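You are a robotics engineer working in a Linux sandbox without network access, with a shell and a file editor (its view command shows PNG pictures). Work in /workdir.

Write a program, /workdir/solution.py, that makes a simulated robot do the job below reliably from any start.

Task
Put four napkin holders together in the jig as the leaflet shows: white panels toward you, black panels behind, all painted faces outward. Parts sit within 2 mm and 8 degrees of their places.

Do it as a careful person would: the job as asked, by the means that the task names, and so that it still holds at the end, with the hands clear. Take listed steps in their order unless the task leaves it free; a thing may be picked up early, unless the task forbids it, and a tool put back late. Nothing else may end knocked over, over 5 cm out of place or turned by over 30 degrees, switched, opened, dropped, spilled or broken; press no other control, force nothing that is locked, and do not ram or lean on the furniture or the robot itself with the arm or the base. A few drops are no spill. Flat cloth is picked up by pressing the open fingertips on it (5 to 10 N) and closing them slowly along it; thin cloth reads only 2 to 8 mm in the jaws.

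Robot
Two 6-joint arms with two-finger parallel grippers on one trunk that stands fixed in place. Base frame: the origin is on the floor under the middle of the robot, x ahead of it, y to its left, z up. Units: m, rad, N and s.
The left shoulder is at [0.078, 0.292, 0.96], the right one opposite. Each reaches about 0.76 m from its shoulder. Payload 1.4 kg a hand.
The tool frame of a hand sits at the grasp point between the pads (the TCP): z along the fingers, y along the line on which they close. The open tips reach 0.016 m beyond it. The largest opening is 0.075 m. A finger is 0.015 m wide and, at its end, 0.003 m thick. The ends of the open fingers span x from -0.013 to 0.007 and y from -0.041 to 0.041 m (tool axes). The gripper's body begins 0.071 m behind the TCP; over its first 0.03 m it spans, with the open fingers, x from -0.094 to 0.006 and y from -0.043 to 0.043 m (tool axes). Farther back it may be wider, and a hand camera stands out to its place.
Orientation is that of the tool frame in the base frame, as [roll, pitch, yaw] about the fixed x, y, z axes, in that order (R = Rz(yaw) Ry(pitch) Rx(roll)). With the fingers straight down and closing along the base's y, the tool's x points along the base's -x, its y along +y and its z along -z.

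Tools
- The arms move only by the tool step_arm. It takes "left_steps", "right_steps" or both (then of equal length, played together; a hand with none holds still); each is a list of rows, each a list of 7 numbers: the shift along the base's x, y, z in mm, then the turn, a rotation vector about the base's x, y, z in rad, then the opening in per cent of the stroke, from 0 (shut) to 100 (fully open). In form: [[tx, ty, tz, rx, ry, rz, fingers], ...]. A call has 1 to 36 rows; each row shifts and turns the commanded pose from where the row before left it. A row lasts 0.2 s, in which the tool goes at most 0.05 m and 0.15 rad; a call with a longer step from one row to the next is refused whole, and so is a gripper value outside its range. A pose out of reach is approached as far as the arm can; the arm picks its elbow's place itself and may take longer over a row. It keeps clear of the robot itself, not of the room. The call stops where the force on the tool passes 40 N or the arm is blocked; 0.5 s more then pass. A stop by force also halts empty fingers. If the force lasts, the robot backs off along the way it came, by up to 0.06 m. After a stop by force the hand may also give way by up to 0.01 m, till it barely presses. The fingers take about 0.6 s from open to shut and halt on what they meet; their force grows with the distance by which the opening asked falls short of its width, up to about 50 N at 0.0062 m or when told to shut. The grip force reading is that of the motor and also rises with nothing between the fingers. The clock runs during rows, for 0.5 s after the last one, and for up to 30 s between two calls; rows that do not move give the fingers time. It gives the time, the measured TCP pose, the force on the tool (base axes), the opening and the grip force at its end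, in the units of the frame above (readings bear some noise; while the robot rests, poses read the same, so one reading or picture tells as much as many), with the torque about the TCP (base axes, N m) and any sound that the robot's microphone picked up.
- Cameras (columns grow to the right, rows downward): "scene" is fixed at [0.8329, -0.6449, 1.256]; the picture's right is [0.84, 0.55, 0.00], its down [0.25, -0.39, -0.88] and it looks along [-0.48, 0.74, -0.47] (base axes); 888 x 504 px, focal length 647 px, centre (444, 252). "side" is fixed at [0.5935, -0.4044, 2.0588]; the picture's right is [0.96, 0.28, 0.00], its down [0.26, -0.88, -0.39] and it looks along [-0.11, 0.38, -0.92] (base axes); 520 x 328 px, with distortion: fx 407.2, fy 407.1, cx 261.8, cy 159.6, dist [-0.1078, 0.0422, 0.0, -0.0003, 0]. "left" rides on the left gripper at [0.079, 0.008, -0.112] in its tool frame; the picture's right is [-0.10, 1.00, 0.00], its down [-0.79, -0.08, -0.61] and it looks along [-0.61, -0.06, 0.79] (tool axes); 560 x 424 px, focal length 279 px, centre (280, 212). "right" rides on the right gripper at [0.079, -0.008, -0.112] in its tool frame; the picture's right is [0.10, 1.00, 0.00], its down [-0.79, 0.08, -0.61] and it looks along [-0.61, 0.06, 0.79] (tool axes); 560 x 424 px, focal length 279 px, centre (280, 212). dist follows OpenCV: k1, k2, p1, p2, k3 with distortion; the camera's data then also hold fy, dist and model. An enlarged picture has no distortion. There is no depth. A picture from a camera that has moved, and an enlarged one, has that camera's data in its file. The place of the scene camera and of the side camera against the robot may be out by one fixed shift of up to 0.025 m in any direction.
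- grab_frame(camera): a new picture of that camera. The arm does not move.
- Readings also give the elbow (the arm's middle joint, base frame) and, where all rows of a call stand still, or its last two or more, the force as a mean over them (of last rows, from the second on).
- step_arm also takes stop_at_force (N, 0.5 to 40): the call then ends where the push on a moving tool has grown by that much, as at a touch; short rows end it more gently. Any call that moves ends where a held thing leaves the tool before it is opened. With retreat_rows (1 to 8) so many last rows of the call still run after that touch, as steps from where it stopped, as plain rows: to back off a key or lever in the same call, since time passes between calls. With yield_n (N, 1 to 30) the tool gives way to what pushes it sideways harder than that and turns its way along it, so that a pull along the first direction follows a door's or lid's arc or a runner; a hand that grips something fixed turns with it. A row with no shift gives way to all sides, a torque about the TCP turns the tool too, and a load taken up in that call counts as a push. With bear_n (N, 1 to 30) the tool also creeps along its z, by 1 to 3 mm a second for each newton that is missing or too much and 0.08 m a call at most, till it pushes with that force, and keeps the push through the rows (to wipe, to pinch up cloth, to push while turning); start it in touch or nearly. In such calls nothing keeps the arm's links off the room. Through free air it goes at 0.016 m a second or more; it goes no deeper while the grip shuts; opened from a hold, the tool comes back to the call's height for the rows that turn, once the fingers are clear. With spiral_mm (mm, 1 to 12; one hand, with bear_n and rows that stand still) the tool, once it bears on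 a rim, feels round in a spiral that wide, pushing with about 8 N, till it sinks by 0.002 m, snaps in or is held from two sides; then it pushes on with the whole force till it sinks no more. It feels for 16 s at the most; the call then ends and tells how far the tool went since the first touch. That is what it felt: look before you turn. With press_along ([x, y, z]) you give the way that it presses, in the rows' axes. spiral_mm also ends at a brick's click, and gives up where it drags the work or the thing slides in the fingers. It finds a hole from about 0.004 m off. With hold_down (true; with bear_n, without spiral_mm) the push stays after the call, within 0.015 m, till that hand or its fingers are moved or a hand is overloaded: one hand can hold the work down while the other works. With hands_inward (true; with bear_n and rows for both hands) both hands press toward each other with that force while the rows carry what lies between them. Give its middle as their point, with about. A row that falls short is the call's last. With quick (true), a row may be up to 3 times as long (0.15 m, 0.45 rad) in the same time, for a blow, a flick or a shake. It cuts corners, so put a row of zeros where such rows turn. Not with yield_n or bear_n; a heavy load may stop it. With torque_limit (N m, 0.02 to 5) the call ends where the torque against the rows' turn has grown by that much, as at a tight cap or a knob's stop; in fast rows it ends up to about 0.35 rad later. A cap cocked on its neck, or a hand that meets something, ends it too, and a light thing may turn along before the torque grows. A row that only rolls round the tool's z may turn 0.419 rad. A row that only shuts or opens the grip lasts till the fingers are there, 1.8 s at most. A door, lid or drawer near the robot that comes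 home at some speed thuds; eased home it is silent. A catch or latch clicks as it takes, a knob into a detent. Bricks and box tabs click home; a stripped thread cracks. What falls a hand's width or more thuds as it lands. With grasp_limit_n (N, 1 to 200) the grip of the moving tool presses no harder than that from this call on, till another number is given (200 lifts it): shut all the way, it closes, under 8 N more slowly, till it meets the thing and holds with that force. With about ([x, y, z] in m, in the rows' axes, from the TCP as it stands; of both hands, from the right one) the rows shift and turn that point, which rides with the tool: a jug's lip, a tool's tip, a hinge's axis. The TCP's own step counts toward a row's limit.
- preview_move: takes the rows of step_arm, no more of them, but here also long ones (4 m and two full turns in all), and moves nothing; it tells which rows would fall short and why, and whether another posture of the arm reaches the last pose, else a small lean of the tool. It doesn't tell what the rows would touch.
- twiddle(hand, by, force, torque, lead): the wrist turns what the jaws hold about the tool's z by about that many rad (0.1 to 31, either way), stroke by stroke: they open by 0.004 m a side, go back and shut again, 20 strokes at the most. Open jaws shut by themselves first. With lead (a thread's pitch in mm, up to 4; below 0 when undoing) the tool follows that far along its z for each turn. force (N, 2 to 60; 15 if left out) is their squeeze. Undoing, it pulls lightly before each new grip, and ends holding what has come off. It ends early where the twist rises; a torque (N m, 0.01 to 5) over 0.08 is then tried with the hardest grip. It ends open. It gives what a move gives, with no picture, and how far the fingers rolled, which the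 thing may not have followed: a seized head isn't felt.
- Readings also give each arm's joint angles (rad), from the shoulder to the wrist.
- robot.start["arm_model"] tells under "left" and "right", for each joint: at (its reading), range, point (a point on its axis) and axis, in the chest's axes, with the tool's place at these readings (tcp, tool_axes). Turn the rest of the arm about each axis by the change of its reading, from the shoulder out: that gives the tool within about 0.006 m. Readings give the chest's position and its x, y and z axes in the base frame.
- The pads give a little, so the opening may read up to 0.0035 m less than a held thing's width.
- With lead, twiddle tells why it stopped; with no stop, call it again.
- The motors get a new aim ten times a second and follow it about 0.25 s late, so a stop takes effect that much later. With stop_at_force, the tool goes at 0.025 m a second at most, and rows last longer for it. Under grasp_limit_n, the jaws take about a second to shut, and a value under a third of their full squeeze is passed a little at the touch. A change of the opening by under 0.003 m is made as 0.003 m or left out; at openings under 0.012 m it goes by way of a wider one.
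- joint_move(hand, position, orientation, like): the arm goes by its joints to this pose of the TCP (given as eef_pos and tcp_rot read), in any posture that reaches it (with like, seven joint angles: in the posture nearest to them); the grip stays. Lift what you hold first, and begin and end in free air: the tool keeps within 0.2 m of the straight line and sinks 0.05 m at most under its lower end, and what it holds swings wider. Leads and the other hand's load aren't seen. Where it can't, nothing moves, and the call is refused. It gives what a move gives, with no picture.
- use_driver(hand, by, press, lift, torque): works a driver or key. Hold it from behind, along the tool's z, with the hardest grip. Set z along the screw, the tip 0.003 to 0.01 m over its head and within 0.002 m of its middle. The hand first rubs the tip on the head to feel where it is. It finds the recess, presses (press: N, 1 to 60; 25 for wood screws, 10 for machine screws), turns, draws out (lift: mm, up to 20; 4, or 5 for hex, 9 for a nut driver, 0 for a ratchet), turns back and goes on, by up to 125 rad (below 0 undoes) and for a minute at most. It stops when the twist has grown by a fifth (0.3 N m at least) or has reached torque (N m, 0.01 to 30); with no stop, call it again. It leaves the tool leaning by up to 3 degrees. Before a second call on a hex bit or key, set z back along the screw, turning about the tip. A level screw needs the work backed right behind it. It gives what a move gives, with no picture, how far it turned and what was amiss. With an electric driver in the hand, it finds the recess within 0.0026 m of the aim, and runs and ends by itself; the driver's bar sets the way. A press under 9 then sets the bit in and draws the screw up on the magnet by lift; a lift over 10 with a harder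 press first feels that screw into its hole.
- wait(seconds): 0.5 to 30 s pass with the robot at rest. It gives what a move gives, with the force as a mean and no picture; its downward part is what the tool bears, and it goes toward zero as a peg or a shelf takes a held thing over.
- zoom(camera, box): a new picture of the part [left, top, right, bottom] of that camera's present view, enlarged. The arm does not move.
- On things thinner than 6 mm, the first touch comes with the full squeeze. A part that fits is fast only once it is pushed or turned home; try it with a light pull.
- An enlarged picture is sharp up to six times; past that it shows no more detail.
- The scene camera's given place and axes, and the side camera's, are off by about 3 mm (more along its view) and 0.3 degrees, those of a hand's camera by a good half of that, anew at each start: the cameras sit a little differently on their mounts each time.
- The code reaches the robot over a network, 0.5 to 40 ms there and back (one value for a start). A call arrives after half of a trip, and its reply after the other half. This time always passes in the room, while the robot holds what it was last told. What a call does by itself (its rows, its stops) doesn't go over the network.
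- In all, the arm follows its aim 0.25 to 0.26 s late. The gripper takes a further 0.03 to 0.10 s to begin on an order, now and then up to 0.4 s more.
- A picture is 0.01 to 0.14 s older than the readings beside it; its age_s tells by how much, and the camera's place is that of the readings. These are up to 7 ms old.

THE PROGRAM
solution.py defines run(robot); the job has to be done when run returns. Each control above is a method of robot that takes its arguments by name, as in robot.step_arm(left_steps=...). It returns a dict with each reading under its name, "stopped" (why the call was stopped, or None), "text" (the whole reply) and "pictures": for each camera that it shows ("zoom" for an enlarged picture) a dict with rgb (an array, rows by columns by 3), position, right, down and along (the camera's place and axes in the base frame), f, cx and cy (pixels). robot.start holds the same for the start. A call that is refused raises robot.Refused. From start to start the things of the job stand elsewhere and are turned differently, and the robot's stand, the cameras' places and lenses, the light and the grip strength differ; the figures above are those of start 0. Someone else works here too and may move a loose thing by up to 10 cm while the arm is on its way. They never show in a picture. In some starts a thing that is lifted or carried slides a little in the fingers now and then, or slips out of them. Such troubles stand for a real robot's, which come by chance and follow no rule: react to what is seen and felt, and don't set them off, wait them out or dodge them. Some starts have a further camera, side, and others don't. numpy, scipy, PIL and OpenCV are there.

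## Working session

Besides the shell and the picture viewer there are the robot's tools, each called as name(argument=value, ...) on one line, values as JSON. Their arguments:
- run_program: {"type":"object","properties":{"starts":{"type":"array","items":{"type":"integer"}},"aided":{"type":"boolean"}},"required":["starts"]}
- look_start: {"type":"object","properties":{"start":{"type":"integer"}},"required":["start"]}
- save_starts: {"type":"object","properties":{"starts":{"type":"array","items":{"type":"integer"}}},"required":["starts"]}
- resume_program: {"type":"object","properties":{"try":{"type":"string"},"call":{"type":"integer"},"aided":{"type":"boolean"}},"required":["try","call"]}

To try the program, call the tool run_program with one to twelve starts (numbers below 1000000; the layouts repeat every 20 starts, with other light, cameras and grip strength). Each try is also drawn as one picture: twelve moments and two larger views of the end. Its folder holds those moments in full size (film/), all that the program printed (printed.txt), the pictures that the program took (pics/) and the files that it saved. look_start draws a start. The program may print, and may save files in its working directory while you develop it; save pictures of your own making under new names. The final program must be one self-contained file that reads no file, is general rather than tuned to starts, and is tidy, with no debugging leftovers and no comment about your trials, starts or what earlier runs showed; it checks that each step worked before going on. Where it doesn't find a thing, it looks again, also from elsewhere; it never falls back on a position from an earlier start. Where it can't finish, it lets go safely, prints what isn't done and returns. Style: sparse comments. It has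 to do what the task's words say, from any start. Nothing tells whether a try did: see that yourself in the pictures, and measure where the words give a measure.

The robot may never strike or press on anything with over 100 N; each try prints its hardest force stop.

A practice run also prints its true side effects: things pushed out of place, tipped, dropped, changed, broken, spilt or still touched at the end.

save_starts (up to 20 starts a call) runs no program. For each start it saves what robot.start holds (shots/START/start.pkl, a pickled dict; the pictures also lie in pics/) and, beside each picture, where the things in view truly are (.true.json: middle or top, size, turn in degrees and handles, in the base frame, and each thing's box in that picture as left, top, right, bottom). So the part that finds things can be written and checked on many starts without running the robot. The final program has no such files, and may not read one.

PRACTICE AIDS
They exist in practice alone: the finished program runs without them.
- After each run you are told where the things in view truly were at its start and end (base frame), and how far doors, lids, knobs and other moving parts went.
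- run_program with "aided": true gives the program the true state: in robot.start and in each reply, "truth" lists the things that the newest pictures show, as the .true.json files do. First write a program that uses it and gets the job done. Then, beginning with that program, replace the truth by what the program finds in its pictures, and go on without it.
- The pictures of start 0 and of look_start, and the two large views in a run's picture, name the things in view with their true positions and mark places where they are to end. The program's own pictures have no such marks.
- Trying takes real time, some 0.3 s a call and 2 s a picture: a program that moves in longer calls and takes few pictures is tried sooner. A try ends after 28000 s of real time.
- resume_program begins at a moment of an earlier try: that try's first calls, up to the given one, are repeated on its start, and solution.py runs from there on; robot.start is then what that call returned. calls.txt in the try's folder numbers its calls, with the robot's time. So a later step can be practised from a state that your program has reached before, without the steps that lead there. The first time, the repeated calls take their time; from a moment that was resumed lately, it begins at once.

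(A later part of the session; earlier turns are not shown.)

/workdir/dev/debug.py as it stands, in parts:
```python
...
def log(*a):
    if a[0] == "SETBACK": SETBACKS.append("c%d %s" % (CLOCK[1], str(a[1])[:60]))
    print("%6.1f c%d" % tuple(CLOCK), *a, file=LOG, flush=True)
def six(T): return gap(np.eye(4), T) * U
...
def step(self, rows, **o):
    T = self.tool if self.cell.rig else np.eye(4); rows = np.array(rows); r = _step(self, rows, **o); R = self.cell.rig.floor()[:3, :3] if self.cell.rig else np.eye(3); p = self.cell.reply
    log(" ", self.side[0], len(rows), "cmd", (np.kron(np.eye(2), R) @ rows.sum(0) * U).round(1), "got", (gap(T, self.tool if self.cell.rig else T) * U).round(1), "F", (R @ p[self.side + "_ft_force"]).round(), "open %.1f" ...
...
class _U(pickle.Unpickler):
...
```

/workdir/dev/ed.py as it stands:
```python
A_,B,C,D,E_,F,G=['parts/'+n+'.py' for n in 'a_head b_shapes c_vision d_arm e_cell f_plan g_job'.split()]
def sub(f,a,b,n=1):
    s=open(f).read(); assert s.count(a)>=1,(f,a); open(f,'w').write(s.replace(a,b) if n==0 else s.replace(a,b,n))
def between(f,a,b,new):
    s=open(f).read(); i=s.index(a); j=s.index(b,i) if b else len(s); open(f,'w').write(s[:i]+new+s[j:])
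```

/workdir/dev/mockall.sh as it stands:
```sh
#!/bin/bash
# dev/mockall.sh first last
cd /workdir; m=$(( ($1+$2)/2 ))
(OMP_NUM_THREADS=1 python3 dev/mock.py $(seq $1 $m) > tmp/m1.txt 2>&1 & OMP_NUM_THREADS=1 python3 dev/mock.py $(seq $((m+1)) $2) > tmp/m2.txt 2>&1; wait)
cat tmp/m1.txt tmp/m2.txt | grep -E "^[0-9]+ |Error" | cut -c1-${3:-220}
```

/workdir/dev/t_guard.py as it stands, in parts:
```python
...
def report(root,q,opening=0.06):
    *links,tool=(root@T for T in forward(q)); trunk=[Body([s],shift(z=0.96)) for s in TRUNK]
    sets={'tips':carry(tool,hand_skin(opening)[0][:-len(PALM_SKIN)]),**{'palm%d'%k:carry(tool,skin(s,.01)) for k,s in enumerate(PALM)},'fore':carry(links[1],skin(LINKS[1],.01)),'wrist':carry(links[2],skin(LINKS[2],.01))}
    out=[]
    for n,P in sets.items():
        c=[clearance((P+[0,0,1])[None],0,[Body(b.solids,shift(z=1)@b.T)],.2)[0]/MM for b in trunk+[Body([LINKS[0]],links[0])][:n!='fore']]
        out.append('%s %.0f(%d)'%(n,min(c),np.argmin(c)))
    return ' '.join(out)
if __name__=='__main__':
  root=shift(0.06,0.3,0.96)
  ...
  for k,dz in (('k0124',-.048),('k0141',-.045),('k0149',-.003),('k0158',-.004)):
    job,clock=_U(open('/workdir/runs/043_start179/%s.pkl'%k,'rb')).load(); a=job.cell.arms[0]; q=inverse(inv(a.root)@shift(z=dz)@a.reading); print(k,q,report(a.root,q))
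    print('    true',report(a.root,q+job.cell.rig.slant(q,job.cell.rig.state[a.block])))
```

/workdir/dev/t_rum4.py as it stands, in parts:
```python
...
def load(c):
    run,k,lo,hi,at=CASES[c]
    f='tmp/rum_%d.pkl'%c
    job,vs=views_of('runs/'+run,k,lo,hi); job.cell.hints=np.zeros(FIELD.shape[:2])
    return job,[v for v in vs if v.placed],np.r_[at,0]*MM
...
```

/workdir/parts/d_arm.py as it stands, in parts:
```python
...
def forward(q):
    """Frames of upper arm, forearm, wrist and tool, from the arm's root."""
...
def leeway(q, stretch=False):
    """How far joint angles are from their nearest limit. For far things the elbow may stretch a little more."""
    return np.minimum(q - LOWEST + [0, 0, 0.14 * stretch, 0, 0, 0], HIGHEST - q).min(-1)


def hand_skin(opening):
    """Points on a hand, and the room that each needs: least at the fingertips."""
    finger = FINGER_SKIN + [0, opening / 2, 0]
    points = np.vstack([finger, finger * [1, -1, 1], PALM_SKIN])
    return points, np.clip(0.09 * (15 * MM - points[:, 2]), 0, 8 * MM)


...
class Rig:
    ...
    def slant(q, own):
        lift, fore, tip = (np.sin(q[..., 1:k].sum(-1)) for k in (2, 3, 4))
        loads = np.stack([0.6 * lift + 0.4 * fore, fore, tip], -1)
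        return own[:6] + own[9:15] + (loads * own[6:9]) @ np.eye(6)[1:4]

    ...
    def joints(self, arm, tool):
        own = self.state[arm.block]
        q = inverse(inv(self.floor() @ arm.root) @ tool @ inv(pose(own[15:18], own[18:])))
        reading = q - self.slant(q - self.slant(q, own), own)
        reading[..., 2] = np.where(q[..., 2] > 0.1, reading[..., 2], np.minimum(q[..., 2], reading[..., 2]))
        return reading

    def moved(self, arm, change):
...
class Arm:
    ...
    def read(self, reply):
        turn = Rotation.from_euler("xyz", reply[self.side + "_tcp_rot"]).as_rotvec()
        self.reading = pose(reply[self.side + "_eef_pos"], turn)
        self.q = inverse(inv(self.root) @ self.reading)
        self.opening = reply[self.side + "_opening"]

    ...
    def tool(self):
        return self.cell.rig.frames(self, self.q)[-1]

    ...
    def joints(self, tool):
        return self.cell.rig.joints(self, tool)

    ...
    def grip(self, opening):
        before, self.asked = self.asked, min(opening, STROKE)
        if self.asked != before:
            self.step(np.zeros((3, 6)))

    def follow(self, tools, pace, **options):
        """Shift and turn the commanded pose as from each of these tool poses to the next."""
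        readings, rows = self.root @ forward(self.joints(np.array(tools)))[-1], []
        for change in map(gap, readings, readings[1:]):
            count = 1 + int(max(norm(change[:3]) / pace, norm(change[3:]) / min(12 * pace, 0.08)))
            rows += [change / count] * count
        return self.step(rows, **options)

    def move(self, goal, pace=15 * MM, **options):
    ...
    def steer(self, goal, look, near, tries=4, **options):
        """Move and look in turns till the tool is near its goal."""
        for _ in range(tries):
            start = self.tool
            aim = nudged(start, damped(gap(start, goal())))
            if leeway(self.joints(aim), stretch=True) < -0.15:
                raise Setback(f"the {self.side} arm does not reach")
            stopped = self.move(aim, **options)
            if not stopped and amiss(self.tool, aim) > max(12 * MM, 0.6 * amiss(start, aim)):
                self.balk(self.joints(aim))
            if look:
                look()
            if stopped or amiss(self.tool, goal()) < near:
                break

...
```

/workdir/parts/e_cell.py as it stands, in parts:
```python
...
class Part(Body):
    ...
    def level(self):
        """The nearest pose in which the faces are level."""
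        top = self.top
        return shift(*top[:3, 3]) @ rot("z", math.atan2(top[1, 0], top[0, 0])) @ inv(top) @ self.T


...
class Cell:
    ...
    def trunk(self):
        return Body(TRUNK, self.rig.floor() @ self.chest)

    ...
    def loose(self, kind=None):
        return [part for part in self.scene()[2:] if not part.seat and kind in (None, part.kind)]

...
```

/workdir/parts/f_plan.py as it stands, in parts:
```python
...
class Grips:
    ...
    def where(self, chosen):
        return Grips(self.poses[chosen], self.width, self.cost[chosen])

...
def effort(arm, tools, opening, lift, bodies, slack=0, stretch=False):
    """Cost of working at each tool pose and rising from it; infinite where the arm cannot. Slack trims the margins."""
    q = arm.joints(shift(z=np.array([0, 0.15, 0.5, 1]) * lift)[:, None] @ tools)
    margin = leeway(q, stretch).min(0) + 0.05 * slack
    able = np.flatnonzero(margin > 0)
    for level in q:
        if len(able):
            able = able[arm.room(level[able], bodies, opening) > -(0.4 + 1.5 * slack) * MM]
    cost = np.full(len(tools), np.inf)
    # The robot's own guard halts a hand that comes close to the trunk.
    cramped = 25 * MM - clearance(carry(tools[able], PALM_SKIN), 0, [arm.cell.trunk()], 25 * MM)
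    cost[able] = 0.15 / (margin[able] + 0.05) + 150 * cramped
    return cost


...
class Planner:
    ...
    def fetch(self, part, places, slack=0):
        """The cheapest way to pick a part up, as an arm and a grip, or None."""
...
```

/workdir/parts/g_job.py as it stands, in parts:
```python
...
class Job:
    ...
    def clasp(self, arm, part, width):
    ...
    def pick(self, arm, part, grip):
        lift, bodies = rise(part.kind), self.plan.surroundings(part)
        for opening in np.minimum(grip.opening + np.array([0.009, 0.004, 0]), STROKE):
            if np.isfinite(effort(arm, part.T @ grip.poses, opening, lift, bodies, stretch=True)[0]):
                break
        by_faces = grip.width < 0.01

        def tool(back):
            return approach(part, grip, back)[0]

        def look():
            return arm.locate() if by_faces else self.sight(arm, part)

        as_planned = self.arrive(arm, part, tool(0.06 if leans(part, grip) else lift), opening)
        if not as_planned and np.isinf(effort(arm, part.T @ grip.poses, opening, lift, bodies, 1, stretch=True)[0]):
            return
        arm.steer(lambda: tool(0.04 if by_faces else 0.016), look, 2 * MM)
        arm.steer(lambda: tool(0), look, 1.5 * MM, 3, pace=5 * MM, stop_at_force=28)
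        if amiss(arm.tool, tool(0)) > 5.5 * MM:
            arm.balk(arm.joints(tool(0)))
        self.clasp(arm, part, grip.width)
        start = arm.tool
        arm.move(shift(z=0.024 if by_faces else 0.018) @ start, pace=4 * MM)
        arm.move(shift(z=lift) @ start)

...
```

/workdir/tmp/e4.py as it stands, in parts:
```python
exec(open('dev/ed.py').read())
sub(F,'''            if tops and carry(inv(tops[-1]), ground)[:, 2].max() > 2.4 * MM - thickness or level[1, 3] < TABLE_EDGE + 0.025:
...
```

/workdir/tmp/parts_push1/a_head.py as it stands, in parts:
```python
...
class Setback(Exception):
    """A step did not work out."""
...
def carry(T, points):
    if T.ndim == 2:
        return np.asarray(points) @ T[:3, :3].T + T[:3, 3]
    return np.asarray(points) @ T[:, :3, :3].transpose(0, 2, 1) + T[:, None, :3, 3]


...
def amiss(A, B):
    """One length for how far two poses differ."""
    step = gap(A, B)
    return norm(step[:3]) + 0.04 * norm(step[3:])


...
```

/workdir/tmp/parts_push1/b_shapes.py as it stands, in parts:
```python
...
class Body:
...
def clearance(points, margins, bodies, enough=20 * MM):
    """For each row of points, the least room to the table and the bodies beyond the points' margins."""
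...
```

```bash
cd /workdir && python3 - <<'E'
exec(open('dev/ed.py').read())
sub(D,'''            if leeway(self.joints(aim), stretch=True) < -0.15:
                raise Setback(f"the {self.side} arm does not reach")
''','')
sub(D,'''        reading = q - self.slant(q - self.slant(q, own), own)
        reading[..., 2] = np.where(q[..., 2] > 0.1, reading[..., 2], np.minimum(q[..., 2], reading[..., 2]))
        return reading
''','''        return q - self.slant(q - self.slant(q, own), own)
''')
sub(D,'''        readings, rows = self.root @ forward(self.joints(np.array(tools)))[-1], []
        for change in map(gap, readings, readings[1:]):
            count = 1 + int(max(norm(change[:3]) / pace, norm(change[3:]) / min(12 * pace, 0.08)))
            rows += [change / count] * count
        return self.step(rows, **options)
''','''        q, rows = self.joints(np.array(tools)), []
        # At the end of its reach the arm keeps a bend, and gets time to settle.
        q += np.maximum(0.25 - q[:, 2:3], 0) * [0, -0.49, 1, -0.51, 0, 0]
        readings = self.root @ forward(q)[-1]
        for change in map(gap, readings, readings[1:]):
            count = 1 + int(max(norm(change[:3]) / pace, norm(change[3:]) / min(12 * pace, 0.08)))
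            rows += [change / count] * count
        return self.step(rows + [np.zeros(6)] * (3 if q[-1, 2] < 0.55 else 0), **options)
''')
sub(F,'''    cramped = 25 * MM - clearance(carry(tools[able], PALM_SKIN), 0, [arm.cell.trunk()], 25 * MM)
    cost[able] = 0.15 / (margin[able] + 0.05) + 150 * cramped
''','''    hand = carry(arm.root @ forward(q[0, able])[-1], hand_skin(opening)[0])
    cramped = 35 * MM - clearance(hand, 0, [Body(TRUNK, arm.cell.chest)], 35 * MM)
    cost[able] = 0.15 / (margin[able] + 0.05) + 15000 * cramped ** 2 + 8 * stretch * np.maximum(0.6 - q[0, able, 2], 0)
''')
sub(G,'''        if amiss(arm.tool, tool(0)) > 5.5 * MM:
''','''        if amiss(arm.tool, tool(0)) > 5.5 * MM or not by_faces and (arm.tool - tool(0))[2, 3] > 2.8 * MM:
''')
sub(G,'''        self.clasp(arm, part, grip.width)
        start = arm.tool
''','''        log("   GRIP err", gap(tool(0), arm.tool) * U)
        self.clasp(arm, part, grip.width)
        start = arm.tool
''')
E
cat > dev/t_near.py <<'E'
exec(open('dev/t_guard.py').read().split("if __name__")[0])
for k in ('k0086','k0109'):
    job,clock=_U(open('/workdir/runs/043_start179/%s.pkl'%k,'rb')).load(); job.plan.failures=0; p=min(job.cell.loose('base'),key=lambda p:p.T[0,3])
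    for lev in (0,1):
        if lev: p.T=p.level()
        a,g=job.plan.fetch(p,[x for x in job.steps[0] if not x.part]); print(k,six(g.poses[0]),g.cost,report(a.root,a.joints(p.T@g.poses[0])))
E
python3 dev/t_near.py; dev/mockall.sh 0 19 2>&1 | tail -22 | cut -c1-200
```

```text
k0086 [ -7.6    0.    12.31   0.   167.     0.  ] [2.98] tips 23(0) palm0 34(0) palm1 44(0) palm2 24(0) palm3 25(0) fore 64(4) wrist 52(0)
k0086 [ -3.6    0.    12.31   0.   167.     0.  ] [5.57] tips 22(0) palm0 29(0) palm1 36(0) palm2 17(0) palm3 17(0) fore 53(4) wrist 45(0)
k0109 [ -7.6    0.    12.31   0.   167.     0.  ] [4.53] tips 20(0) palm0 29(0) palm1 39(0) palm2 21(0) palm3 20(0) fore 58(4) wrist 47(0)
k0109 [ -3.6    0.    12.31   0.   167.     0.  ] [6.88] tips 20(0) palm0 27(0) palm1 35(0) palm2 16(0) palm3 15(0) fore 52(4) wrist 44(0)
0 ok 15s sim 923 pL iL|pL iL|pL iL|pR lR pL iL|pL hL hR iL|pL hL hR iL|pL iL|pL iL|pL hL hR iL|pR hR iL|pL iL|pL iL|
1 ok 35s sim 824 pR iR|pR iR|pR iR|d pL lL pR iR|pR iR|pR hR hL iR|pR iR|pR iR|pR iR|pR iR|pR iR|pR iR|
2 ok 32s sim 1029 pL iL|pR iR|pL iL|d d pR lR pL iL|pL hL hR iL|pL hL hR iL|pL iL|pL iL|pL hL hR iL|pR hR iL|pR iR|pL iL|
3 ok 28s sim 935 pR iR|pL iL|pR iR|pL iL|pL hL hR iL|pL hL hR iL|pL iL|pL iL|pL hL hR iL|pR hR iL|pR iR|pL iL|
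4 ok 25s sim 1002 pL iL|pL iL|pR iR|pL iL|pL hL hR iL|pL hL hR hL hR iL|pL iL|pL iL|pL hL hR iL|pR hR iL|pL iL|pL iL|
5 ok 26s sim 949 pL iL|pL iL|pR iR|pL lL pL iL|pL hL hR iL|pL hL hR iL|pL iL|pL iL|pL hL hR iL|pR hR iL|pR iR|pL iL|
6 ok 23s sim 963 pL iL|pR iR|pL iL|pR lR pL iL|pL hL hR iL|pL hL hR iL|pL iL|pL iL|pL hL hR iL|pR hR iL|pR iR|pL iL|
7 ok 41s sim 794 pR iR|pL lL pR iR|pR lR pR iR|d pL lL pR iR|pR iR|pR iR|pR iR|pR iR|pR iR|pR iR|pR iR|pR iR|
8 ok 26s sim 1028 pL iL|pR iR|pL iL|pR lR pR iR|pL hL hR iL|pL hL hR iL|pL iL|pL iL|pL hL hR iL|pR hR iL|pR iR|pL iL|
9 ok 54s sim 1000 pL iL|d pR iR|pL iL|pR lR pL iL|pL hL hR iL|pL hL hR iL|pL iL|pL iL|pL hL hR iL|pR hR iL|pL iL|pL iL|
10 ok 19s sim 943 pL iL|pL iL|pR iR|pR lR pL iL|pL hL hR iL|pL hL hR iL|pL iL|pL iL|pL hL hR iL|pR hR iL|pL iL|pL iL|
11 ok 32s sim 997 pR iR|pL iL|d pR iR|d pL iL|pL hL hR iL|pL hL hR iL|pL iL|pL iL|pL hL hR iL|pR hR iL|pL iL|pL iL|
12 ok 27s sim 984 pL iL|pR iR|pL iL|d pR lR pL iL|pL hL hR iL|pL hL hR iL|pL iL|pL iL|pL hL hR iL|pR hR iL|pL iL|pL iL|
13 ok 17s sim 968 pL iL|pL iL|pL iL|pR lR pL iL|pL hL hR iL|pL hL hR iL|pL iL|pL iL|pL hL hR iL|pL hL hR iL|pL iL|pL iL|
14 ok 19s sim 958 pL iL|pL iL|pL iL|d pR lR pL iL|pL hL hR iL|pL hL hR iL|pL iL|pL iL|pL hL hR iL|pR hR iL|pL iL|pL iL|
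15 ok 34s sim 963 pL iL|pL iL|pR iR|d pR lR pL iL|pL hL hR iL|pL hL hR iL|pL iL|pL iL|pL hL hR iL|pR hR iL|pL iL|pL iL|
16 ok 18s sim 923 pL iL|pL iL|pL iL|pL iL|pL hL hR iL|pL hL hR iL|pL iL|pL iL|pL hL hR iL|pR hR iL|pL iL|pL iL|
17 ok 22s sim 1037 pL iL|pR lR pL iL|pR lR pL iL|pL iL|pL hL hR iL|pL hL hR iL|pL iL|pL iL|pL hL hR iL|pL hL hR iL|pL iL|pL iL|
18 ok 15s sim 693 pR iR|pR iR|pR iR|pL lL pR iR|pR iR|pR iR|pR iR|pR iR|pR iR|pR iR|pR iR|pR iR|
19 ok 33s sim 1033 pL iL|pR iR|pL iL|d d d pR lR pL iL|pL hL hR iL|pL hL hR iL|pL iL|pL iL|pL hL hR iL|pR hR iL|pL iL|pL iL|
```

```bash
cd /workdir && wc -l parts/* && cat dev/build.sh && cat solution.py | head -5
```

```text
    85 parts/a_head.py
   170 parts/b_shapes.py
   239 parts/c_vision.py
   361 parts/d_arm.py
   469 parts/e_cell.py
   395 parts/f_plan.py
   473 parts/g_job.py
  2192 total
#!/bin/bash
# dev/build.sh [main [checkpoint.pkl]] -> dev build with logging; no argument: final build
cd /workdir
if [ -z "$1" ]; then cat parts/*.py | grep -v '^ *log(' > solution.py; else
cat parts/*.py dev/debug.py dev/$1.py > solution.py
python3 -c "
import sys,zlib,base64
print('STATE=%r'%(base64.b64encode(zlib.compress(open(sys.argv[1],'rb').read())).decode() if len(sys.argv)>1 else ''))" $2 >> solution.py; fi
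python3 -c "import ast;ast.parse(open('solution.py').read())"
def run(robot):
    print(robot.start["text"][:900])
```

```bash
cd /workdir && cat parts/a_head.py parts/b_shapes.py parts/c_vision.py
```

```text
"""Assemble four napkin holders in their jig.

Everything is planned in the station frame: origin on the table under the jig's middle,
x along the panels, y away from the robot, z up.
"""
import contextlib
import functools
import itertools
import math

import cv2
import numpy as np
from scipy.ndimage import gaussian_filter1d, maximum_filter, maximum_filter1d, minimum_filter, uniform_filter
from scipy.sparse.csgraph import dijkstra
from scipy.spatial import ConvexHull
from scipy.spatial.transform import Rotation

MM = 0.001
DEG = math.pi / 180
inv = np.linalg.inv
norm = np.linalg.norm
random = np.random.default_rng(0)


class Setback(Exception):
    """A step did not work out."""


# ---------------------------------------------------------------- poses

def pose(position=(0, 0, 0), turn=(0, 0, 0)):
    T = np.eye(4)
    T[:3, :3] = Rotation.from_rotvec(turn).as_matrix()
    T[:3, 3] = position
    return T


def shift(x=0.0, y=0.0, z=0.0):
    T = np.zeros(np.broadcast(x, y, z).shape + (4, 4)) + np.eye(4)
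    T[..., 0, 3], T[..., 1, 3], T[..., 2, 3] = x, y, z
    return T


def rot(axis, angle):
    i, j = {"x": (1, 2), "y": (2, 0), "z": (0, 1)}[axis]
    T = np.zeros(np.shape(angle) + (4, 4)) + np.eye(4)
    T[..., i, i] = T[..., j, j] = np.cos(angle)
    T[..., j, i], T[..., i, j] = np.sin(angle), -np.sin(angle)
    return T


def carry(T, points):
    if T.ndim == 2:
        return np.asarray(points) @ T[:3, :3].T + T[:3, 3]
    return np.asarray(points) @ T[:, :3, :3].transpose(0, 2, 1) + T[:, None, :3, 3]


def nudged(T, step):
    """T shifted by step[:3] and turned about its own origin by step[3:], in the outer axes."""
    out = pose(T[:3, 3] + step[:3], step[3:])
    out[:3, :3] = out[:3, :3] @ T[:3, :3]
    return out


def gap(A, B):
    """The step that nudges A into B."""
    return np.r_[B[:3, 3] - A[:3, 3], Rotation.from_matrix(B[:3, :3] @ A[:3, :3].T).as_rotvec()]


def amiss(A, B):
    """One length for how far two poses differ."""
    step = gap(A, B)
    return norm(step[:3]) + 0.04 * norm(step[3:])


def spread(shift_mm, turn_deg, frame=np.eye(4)):
    """Covariance of a nudge, from standard deviations along the frame's axes."""
    sigma = np.r_[np.ones(3) * shift_mm * MM, np.ones(3) * turn_deg * DEG]
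    axes = np.kron(np.eye(2), frame[:3, :3])
    return axes @ np.diag(sigma ** 2) @ axes.T


def grid(*ticks):
    """All combinations of the ticks, one array for each."""
    return np.array(np.meshgrid(*ticks, indexing="ij"), float).reshape(len(ticks), -1)

# ---------------------------------------------------------------- shapes

# Colours as they look on a face that is turned up; upright faces are shaded.
GREEN, GREY, CHAR = (92, 142, 102), (112, 112, 117), (30, 27, 24)
WOOD, HOLLOW, RIM = (226, 186, 108), (192, 152, 86), (46, 36, 28)
WHITE, SLOT, PAPER, METAL = (235, 230, 215), (45, 40, 32), (255, 255, 250), (62, 62, 62)
PAINT = {"base": WHITE, "white": (238, 238, 230), "black": (72, 72, 72)}
SHADE = np.float32([0.735, 0.7, 0.63])


class Solid:
    """A convex solid: corners, face planes with their colours, and edges (corner, corner, face, face)."""

    def __init__(self, corners, normals, colours, edges=()):
        self.corners, self.normals, self.offsets = corners, normals, (normals @ corners.T).max(1)
        self.colours, self.edges = np.float32(colours), np.array(edges, int)
        self.low, self.high = corners.min(0), corners.max(0)
        self.marking = (self.high - self.low).min() < 0.1 * MM


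class Body:
    def __init__(self, solids, T=None, rides=False):
        self.solids, self.T, self.rides = solids, np.eye(4) if T is None else T, rides
        self.corners = np.vstack([solid.corners for solid in solids])


def prism(ring, low, high, top, side, bottom=None, frame=np.eye(4), top_ring=None):
    """A solid over an anticlockwise outline, in millimetres."""
    n = len(ring)
    lower, upper = np.c_[ring, np.full(n, low)], np.c_[top_ring or ring, np.full(n, high)]
    run = np.roll(lower, -1, axis=0) - lower
    outward = np.cross(run, upper - lower)
    outward = outward / norm(outward, axis=1)[:, None]
    normals = np.vstack([outward, [0, 0, -1], [0, 0, 1]]) @ frame[:3, :3].T
    edges = []
    for i in np.flatnonzero(norm(run, axis=1) > 2.8):
        j = (i + 1) % n
        edges.append((n + i, n + j, i, n + 1))
        if high - low > 0.5 and not top_ring:
            edges.append((i, j, i, n))
        if high - low > 0.5 and outward[i] @ outward[i - 1] < 0.5:
            edges.append((i, n + i, i, (i - 1) % n))
    return Solid(carry(frame, np.vstack([lower, upper]) * MM), normals, [side] * n + [bottom or side, top], edges)


def oblong(x0, x1, y0, y1, radii=(0, 0, 0, 0)):
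    ring = []
    for k, (x, y) in enumerate([(x1, y1), (x0, y1), (x0, y0), (x1, y0)]):
        r, diagonal = radii[k], (k + 0.5) * math.pi / 2
        cx, cy = x - r * np.sign(math.cos(diagonal)), y - r * np.sign(math.sin(diagonal))
        turns = (k + np.linspace(0, 1, 6 if r else 1)) * math.pi / 2
        ring += [(cx + r * math.cos(a), cy + r * math.sin(a)) for a in turns]
    return ring


def mirrors(ring):
    """An outline and its mirror images in both axes."""
    return [[(sx * x, sy * y) for x, y in ring][::sx * sy] for sx in (1, -1) for sy in (1, -1)]


def hull(*boxes):
    """The convex hull of boxes, each given by its x, y and z values in millimetres."""
    corners = np.vstack([grid(*box).T for box in boxes]) * MM
    shell = ConvexHull(corners)
    normals = np.unique(shell.equations[:, :3].round(6), axis=0)
    return Solid(corners[shell.vertices], normals, [METAL] * len(normals))


def moved(solid, T):
    return Solid(carry(T, solid.corners), solid.normals @ T[:3, :3].T, solid.colours, solid.edges)


def skin(solid, spacing):
    """Points along the edges and face diagonals of a solid."""
    faces = ConvexHull(solid.corners).simplices
    pairs = {tuple(sorted(pair)) for face in faces for pair in itertools.combinations(face, 2)}
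    lines = [np.linspace(*solid.corners[[a, b]], 2 + int(norm(solid.corners[a] - solid.corners[b]) / spacing))[1:-1]
             for a, b in sorted(pairs)]
    return np.vstack([solid.corners] + lines)


def station_solids():
    solids = [prism(oblong(-135, 135, -95, 95, [7] * 4), 0, 12.2, HOLLOW, CHAR)]
    rims = [oblong(-13.5, 13.5, -95, 95), oblong(-47, 47, -20.5, 20.5), *mirrors(oblong(-47, 47, 71.5, 95))[:2],
            *mirrors(oblong(81, 135, 71.5, 95, (7, 0, 0, 0))), *mirrors(oblong(81, 135, -20.5, 20.5))[::2],
            *mirrors(oblong(114.5, 135, -71.5, 71.5))[::2]]
    solids += [prism(ring, 12.2, 16, WOOD, CHAR) for ring in rims]
    solids += [prism(ring, 0, 18.9, GREY, CHAR) for ring in mirrors(oblong(167.5, 292.5, -90, 90, [5] * 4))[::2]]
    solids += [prism(ring, 18.9, 18.92, SLOT, SLOT) for y in (24, 72)
               for ring in mirrors(oblong(179, 281, y - 1.6, y + 1.6))]
    solids += [prism(ring, 0, 3, GREY, CHAR) for ring in mirrors(oblong(330, 420, -85, 85, [3] * 4))[::2]]
    solids += [prism(ring, 3, 14.9, GREY, CHAR) for x in (332, 412) for ring in mirrors(oblong(x, x + 6, -83, 83))[::2]]
    return solids


def base_solids():
    """Origin in the middle of the painted top."""
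    slots = [prism(ring, z, z + 0.02, SLOT, SLOT, frame=frame) for z, frame in ((0, np.eye(4)), (5.1, rot("x", math.pi)))
             for ring in mirrors(oblong(18.85, 37.15, 18.5, 21.5))]
    return [prism(oblong(-50, 50, -25.1, 25.1), -5.1, 0, WHITE, CHAR, WOOD)] + slots


def panel_solids(colour):
    """Origin in the middle of the lower edge, painted face towards -y."""
    upright = rot("x", 90 * DEG)
    tabs = [prism(oblong(x - 9, x + 9, -5.1, 0), -1.45, 1.45, WOOD, WOOD, WOOD, upright) for x in (-28, 28)]
    return [prism(oblong(-50, 50, 0, 68.9, (8, 8, 0, 0)), -1.45, 1.45, PAINT[colour], RIM, WOOD, upright)] + tabs


def leaflet_solids(half_width=210):
    """Origin in the middle of the front foot."""
    sideways = rot("z", 90 * DEG) @ rot("x", 90 * DEG)
    wedge = prism([(0, 0), (193, 0), (134, 265)], -half_width, half_width, GREEN, PAPER, GREEN, sideways)
    wedge.edges = wedge.edges[np.any(wedge.edges[:, 2:] == 2, axis=1)]
    return [wedge]


def fingertip_solids(opening):
    half = opening / MM / 2 + 0.2
    roots, ends = oblong(-23, 6, half + 0.2, half + 6.3), oblong(-5.3, 5.6, half, half + 3.1)
    return [prism(root, -4, 16, METAL, METAL, top_ring=end) for root, end in zip(mirrors(roots)[:2], mirrors(ends))]


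@functools.cache
def finger_solids(opening):
    solids = []
    for side in (1, -1):
        tip, neck, waist, heel, plate = ((xs, side * (opening / MM / 2 + np.array([0, thick])), zs) for xs, thick, zs in [
            ((-6.5, 5.6), 3.2, 16), ((-27, 6.5), 8, -6), ((-47, 7), 24, -24), ((-60, 7), 34, -36),
            ((-93, 7), 34, (-42, -60))])
        solids += [hull(tip, neck), hull(neck, waist), hull(waist, heel, plate)]
    return solids


SHAPES = {"base": base_solids(), "white": panel_solids("white"), "black": panel_solids("black")}
SKINS = {kind: np.vstack([skin(solid, 25 * MM) for solid in solids if not solid.marking]) for kind, solids in SHAPES.items()}
# The middles of the painted and the raw face, z outward.
FACES = {"base": [np.eye(4), shift(z=-0.0055) @ rot("x", math.pi)],
         "white": [shift(0, side * 0.00145, 0.0345) @ rot("x", -side * 90 * DEG) for side in (-1, 1)]}
FACES["black"] = FACES["white"]
PALM = [hull(((-95, 7), (-44, 44), (-60, -101))), hull(((-80, -8), (-36, 36), (-101, -166))),
        hull(((76, 106), (-22, 22), (-112, -144))), hull(((-8, 80), (-16, 16), (-118, -140)))]
LINKS = [hull(((-35, 35), (-48, 48), (-40, 298))),
         hull(((-35, 35), (-40, 40), (-35, 35)), (-85, (-30, 30), (-10, 40)), ((-32, 32), (-36, 36), (220, 284))),
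         hull(((-32, 32), (-40, 40), (-106, -42)), ((-90, 34), (-34, 34), (-32, 32)))]
TRUNK = [hull(((-100, 153), (-390, 390), (-125, -41))), hull(((-35, 35), (-35, 35), (-41, 900))),
         hull(((-90, 90), (-90, 90), (-900, -125))), *(hull(((-5, 125), (y - 65, y + 65), (-41, 45))) for y in (-300, 300))]


def clearance(points, margins, bodies, enough=20 * MM):
    """For each row of points, the least room to the table and the bodies beyond the points' margins."""
    flat, need = points.reshape(-1, 3), np.broadcast_to(margins, points.shape[:2]).ravel()
    room = np.minimum(flat[:, 2] - need, enough)
    x, y, z = np.ascontiguousarray(flat.T)
    reach = np.max(margins) + enough
    for body in bodies:
        corners = carry(body.T, body.corners)
        low, high = corners.min(0) - reach, corners.max(0) + reach
        near = np.flatnonzero((z < high[2]) & (x > low[0]) & (x < high[0]) & (y > low[1]) & (y < high[1]) & (z > low[2]))
        local = carry(inv(body.T), flat[near])
        for solid in body.solids:
            if len(near) and not solid.marking:
                beyond = np.maximum(np.maximum(solid.low - local, local - solid.high), 0)
                outside = np.sqrt(np.einsum("nk,nk->n", beyond, beyond))
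                close = np.flatnonzero(outside < reach)
                distance = (local[close] @ solid.normals.T - solid.offsets).max(1)
                distance = np.where(outside[close] > 0, np.maximum(distance, outside[close]), distance)
                room[near[close]] = np.minimum(room[near[close]], distance - need[near[close]])
    return room.reshape(points.shape[:2]).min(1)

# ---------------------------------------------------------------- fitting shapes to pictures

HUES = np.float32(2.2 * np.eye(3) - 0.5)


class View:
    """A picture, its lens and the camera's pose."""

    def __init__(self, picture):
        self.rgb = np.ascontiguousarray(picture["rgb"][..., :3], np.float32)
        self.size = np.array(self.rgb.shape[1::-1])
        self.f = picture["f"]
        self.centre = np.array([picture["cx"], picture["cy"]]) - 0.5
        axes = np.array([picture[k] for k in ("right", "down", "along")]).T
        self.stated = pose(picture["position"], Rotation.from_matrix(axes).as_rotvec())
        self.T = self.stated
        self.covers = []

    def project(self, points):
        local = (np.asarray(points) - self.T[:3, 3]) @ self.T[:3, :3]
        depth = local[..., 2]
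        return self.centre + self.f * local[..., :2] / np.maximum(depth, 1e-3)[..., None], depth

    def rays(self, pixels):
        flat = (pixels - self.centre) / self.f
        return flat @ self.T[:3, :2].T + self.T[:3, 2]

    def box(self, points, least=100):
        """The part of the picture, in its own proportions, that holds these points."""
        pixels = np.clip(self.project(points)[0], 0, self.size)
        extent = self.size * np.clip((np.ptp(pixels, axis=0) / self.size).max() * 1.15, least / self.size[0], 1)
        corner = np.clip((pixels.min(0) + pixels.max(0) - extent) / 2, 0, self.size - extent)
        return np.r_[corner, corner + extent]

    def holds(self, pixels, margin=0):
        return np.all((pixels >= margin) & (pixels <= self.size - 1 - margin), axis=-1)

    def sample(self, pixels, blur=0.0):
        image = cv2.GaussianBlur(self.rgb, (0, 0), blur) if blur else self.rgb
        return cv2.remap(image, pixels.astype(np.float32), None, cv2.INTER_LINEAR, borderMode=cv2.BORDER_REPLICATE)

    def cast(self, pixels, bodies):
        """Depth, colour and index of the body that each pixel meets first."""
        flat = pixels.reshape(-1, 2)
        rays = self.rays(flat)
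        depth = np.where(rays[:, 2] < 0, self.T[2, 3] / np.maximum(-rays[:, 2], 1e-9), 1e9)
        colour = np.tile(np.float32(GREEN), (len(flat), 1))
        owner = np.full(len(flat), -1)
        for index, body in enumerate(bodies):
            eye = carry(inv(body.T), self.T[:3, 3])
            for solid in body.solids:
                corners, ahead = self.project(carry(body.T, solid.corners))
                if ahead.max() <= 0:
                    continue
                near = np.arange(len(flat))
                if ahead.min() > 1e-3:
                    low, high = corners.min(0), corners.max(0)
                    if np.any(high < -50) or np.any(low > self.size + 50):
                        continue
                    x, y = flat.T
                    near = np.flatnonzero((x >= low[0]) & (x <= high[0]) & (y >= low[1]) & (y <= high[1]))
                normals = body.T[:3, :3] @ solid.normals.T
                slope = rays[near] @ normals
                reach = (solid.offsets - solid.normals @ eye) / np.where(slope == 0, 1e-12, slope)
                entry = np.where(slope < 0, reach, -np.inf)
                first = entry.max(1)
                hit = (first > 0) & (first < depth[near]) & (first <= np.where(slope >= 0, reach, np.inf).min(1))
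                depth[near[hit]] = first[hit]
                light = SHADE + (1 - SHADE) * np.maximum(normals[2, :, None], 0)
                colour[near[hit]] = (light * solid.colours)[entry[hit].argmax(1)]
                owner[near[hit]] = index
        shape = pixels.shape[:-1]
        return depth.reshape(shape), colour.reshape(*shape, 3), owner.reshape(shape)

    def shows(self, points, bodies, slack=1 * MM):
        pixels, depth = self.project(points)
        free = self.cast(pixels, bodies + self.covers)[0] > depth - slack
        return free & self.holds(pixels) & (depth > 0.02)


def outline(view, body, spacing):
    """Points on the edges of a body that face the camera, and the edges' directions."""
    points, tangents = [np.zeros((0, 3))], [np.zeros((0, 3))]
    eye = carry(inv(body.T), view.T[:3, 3])
    for solid in body.solids:
        if not len(solid.edges):
            continue
        facing = solid.normals @ eye > solid.offsets
        edges = solid.edges[facing[solid.edges[:, 2]] | facing[solid.edges[:, 3]]]
        corners = carry(body.T, solid.corners)
        pixels, depth = view.project(corners)
        for a, b in edges[:, :2]:
            length = min(norm(pixels[a] - pixels[b]), 3000)
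            if max(depth[a], depth[b]) > 0.02 and length > 7:
                count = max(1, round(length / spacing))
                share = (np.arange(count) + 0.5) / count
                points.append(corners[a] + share[:, None] * (corners[b] - corners[a]))
                tangents.append(np.tile(corners[b] - corners[a], (count, 1)))
    return np.vstack(points), np.vstack(tangents)


class Edges:
    """Visible edge points of some bodies, with how well the picture matches at each sideways slip."""

    def __init__(self, view, targets, scene, reach, spacing=9):
        self.view = view
        step = max(0.5, reach / 20)
        found = [outline(view, body, spacing) for body in targets]
        points, tangents = (np.vstack(part) for part in zip(*found))
        seen = view.shows(points, scene, 0.4 * MM) & view.holds(view.project(points)[0], 5)
        points, tangents = points[seen], tangents[seen]
        pixels = view.project(points)[0]
        along = view.project(points + 1e-4 * tangents / norm(tangents, axis=1)[:, None])[0] - pixels
        along /= norm(along, axis=1)[:, None] + 1e-12
        across = along[:, ::-1] * [1, -1]

        window = np.hanning(18)[1:-1]
        line = pixels[:, None] + across[:, None] * (np.arange(-8, 9) * step)[:, None]
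        _, colour, owner = view.cast(line, scene + view.covers)
        expected = np.diff(gaussian_filter1d(colour @ HUES, 1.6, axis=1, mode="nearest"), axis=1)
        power = np.einsum("nkc,k->n", expected ** 2, window)
        keep = (power > 150) & np.all(owner < len(scene), axis=1)
        self.points, self.pixels, self.across = points[keep], pixels[keep], across[keep]

        count = int(np.ceil(reach / step))
        self.step, self.slips = step, np.arange(-count, count + 1) * step
        self.match = self.strength = np.zeros((0, len(self.slips)))
        if not keep.any():
            return
        line = self.pixels[:, None] + self.across[:, None] * (np.arange(-8 - count, 9 + count) * step)[:, None]
        sideways = along[keep][:, None] * 2
        profile = view.sample(np.vstack([line - sideways, line, line + sideways]), 1.2 * step)
        profile = np.diff(profile.reshape(3, *line.shape[:2], 3).mean(0) @ HUES, axis=1)
        frames = np.lib.stride_tricks.sliding_window_view(profile, 16, axis=1)
        unit = expected[keep] * window[:, None] / np.sqrt(power[keep])[:, None, None]
        self.strength = np.einsum("nsck,nkc->ns", frames, unit)
        energy = np.einsum("nsck,k->ns", frames ** 2, window)
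        self.match = self.strength / np.sqrt(energy + 12 + 0.02 * power[keep, None])

    def jacobian(self, pivot):
        """Sideways slip of each point, in pixels, for a nudge about the pivot."""
        view = self.view
        depth = view.project(self.points)[1]
        axial = np.einsum("nk,nk->n", self.across, self.pixels - view.centre)
        pull = (view.f * self.across @ view.T[:3, :2].T - axial[:, None] * view.T[:3, 2]) / depth[:, None]
        return np.hstack([pull, np.cross(self.points - pivot, pull)])

    def peaks(self):
        """The best slip of each point and its weight."""
        middle = self.strength[:, 1:-1]
        summit = (middle >= self.strength[:, :-2]) & (middle > self.strength[:, 2:])
        merit = np.where(summit, self.match[:, 1:-1] - 0.2 * (self.slips[1:-1] / self.slips[-1]) ** 2, -1)
        best = merit.argmax(1) + 1
        rows = np.arange(len(best))
        low, top, high = (self.strength[rows, best + k] for k in (-1, 0, 1))
        fine = np.clip(0.5 * (high - low) / np.maximum(2 * top - low - high, 1e-9), -0.5, 0.5)
        weight = np.clip((self.match[rows, best] - 0.4) / 0.4, 0, 1) * summit[rows, best - 1]
        return self.slips[best] + fine * self.step, weight


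def vote(sets, pivot, prior):
    """The nudge within the prior that most edge points agree on."""
    root = np.linalg.cholesky(prior + 1e-14 * np.eye(6))
    J = np.vstack([e.jacobian(pivot) / e.step for e in sets]) @ root
    table = np.vstack([np.clip(e.match, 0, None) ** 2 for e in sets])
    table = np.pad(table, ((0, 0), (1, 1)))
    pick = np.linspace(0, len(J) - 1, min(len(J), 300)).astype(int)
    J, table = np.float32(J[pick]), table[pick]
    _, gains, axes = np.linalg.svd(J / math.sqrt(len(J)), full_matrices=False)
    middles = np.arange(len(J)) * table.shape[1] + table.shape[1] // 2

    def best(tries, width, count):
        wide = np.float32(gaussian_filter1d(maximum_filter1d(table, width, axis=1), width / 3, axis=1))
        slips = np.clip(np.rint(np.float32(tries) @ J.T), -(table.shape[1] // 2), table.shape[1] // 2)
        score = wide.ravel()[slips.astype(np.int32) + middles].mean(1) - 0.002 * (tries ** 2).sum(1)
        return tries[np.argsort(-score)[:count]]

    count = int(np.clip(40 * np.prod(np.maximum(gains, 1)), 1000, 20000))
    tries = best(random.normal(size=(count, 6)) * np.minimum(1.3, gains) @ axes, 5, 60)
    for width in (5, 5, 3, 3, 3, 3, 1, 1, 1):
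        jitter = random.normal(size=(15 * len(tries), 6)) * np.minimum(0.7, 0.25 * (width + 0.5) / gains) @ axes
        tries = best(np.vstack([tries, np.repeat(tries, 15, axis=0) + jitter]), width, 20 + 8 * width)
    return root @ tries[0]


class Fit:
    """Outcome of a fit: how many of the visible edge points agree, and what they pin down."""

    def __init__(self, count=0, total=0, information=None):
        self.count, self.total, self.share, self.information = count, total, count / max(total, 1), information


def fit(views, targets, scene, mover, put, prior, spacing):
    """Align the targets' edges with the pictures by giving the mover, a body or a view, new poses through put."""
    start, sense = mover.T, -1 if mover in views else 1
    sets = [Edges(view, targets, scene, 2, 2 * spacing) for view in views]
    J = np.vstack([e.jacobian(start[:3, 3]) for e in sets])
    if len(J) < 6:
        return Fit()
    doubt = np.percentile(np.sqrt(np.einsum("ni,ij,nj->n", J, prior, J)), 80)
    for scale in (1, 0.3):
        if doubt * scale > (1.5 if scale == 1 else 2.5):
            sets = [Edges(view, targets, scene, np.clip(3 * doubt * scale, 8, 70), 1.3 * spacing) for view in views]
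            if sum(len(e.points) for e in sets) < 6:
                return Fit()
            put(nudged(mover.T, sense * vote(sets, mover.T[:3, 3], prior * scale ** 2)))
    stiffness = inv(prior)
    for reach in (8, 5, 3) if doubt > 6 else (5, 3):
        sets = [Edges(view, targets, scene, reach, spacing) for view in views]
        J = sense * np.vstack([e.jacobian(mover.T[:3, 3]) for e in sets])
        if len(J) < 6:
            return Fit()
        slip, merit = (np.concatenate(part) for part in zip(*(e.peaks() for e in sets)))
        step = np.zeros(6)
        for width in np.geomspace(reach / 2, 0.5, 8):
            weight = merit / (1 + ((slip - J @ step) / width) ** 2) ** 2
            weight /= 0.5 ** 2 + weight.sum() * 0.06 ** 2
            information = J.T @ (J * weight[:, None])
            step = np.linalg.solve(information + stiffness, J.T @ (weight * slip) - stiffness @ gap(start, mover.T))
        put(nudged(mover.T, step))
    good = (abs(slip - J @ step) < np.maximum(1.0, 0.2 * MM * norm(J[:, :3], axis=1))) & (merit > 0.3)
    return Fit(good.sum(), len(good), information)


def fit_body(views, body, scene, prior):
    scene = scene if body in scene else scene + [body]
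    return fit(views, [body], scene, body, lambda T: setattr(body, "T", T), prior, 6)


def fit_camera(view, targets, scene, prior):
    """Correct the camera's pose. What rides with the camera goes along."""
    def put(T):
        for cover in view.covers:
            if cover.rides:
                cover.T = T @ inv(view.T) @ cover.T
        view.T = T

    return fit([view], targets, scene, view, put, prior, 9)
```

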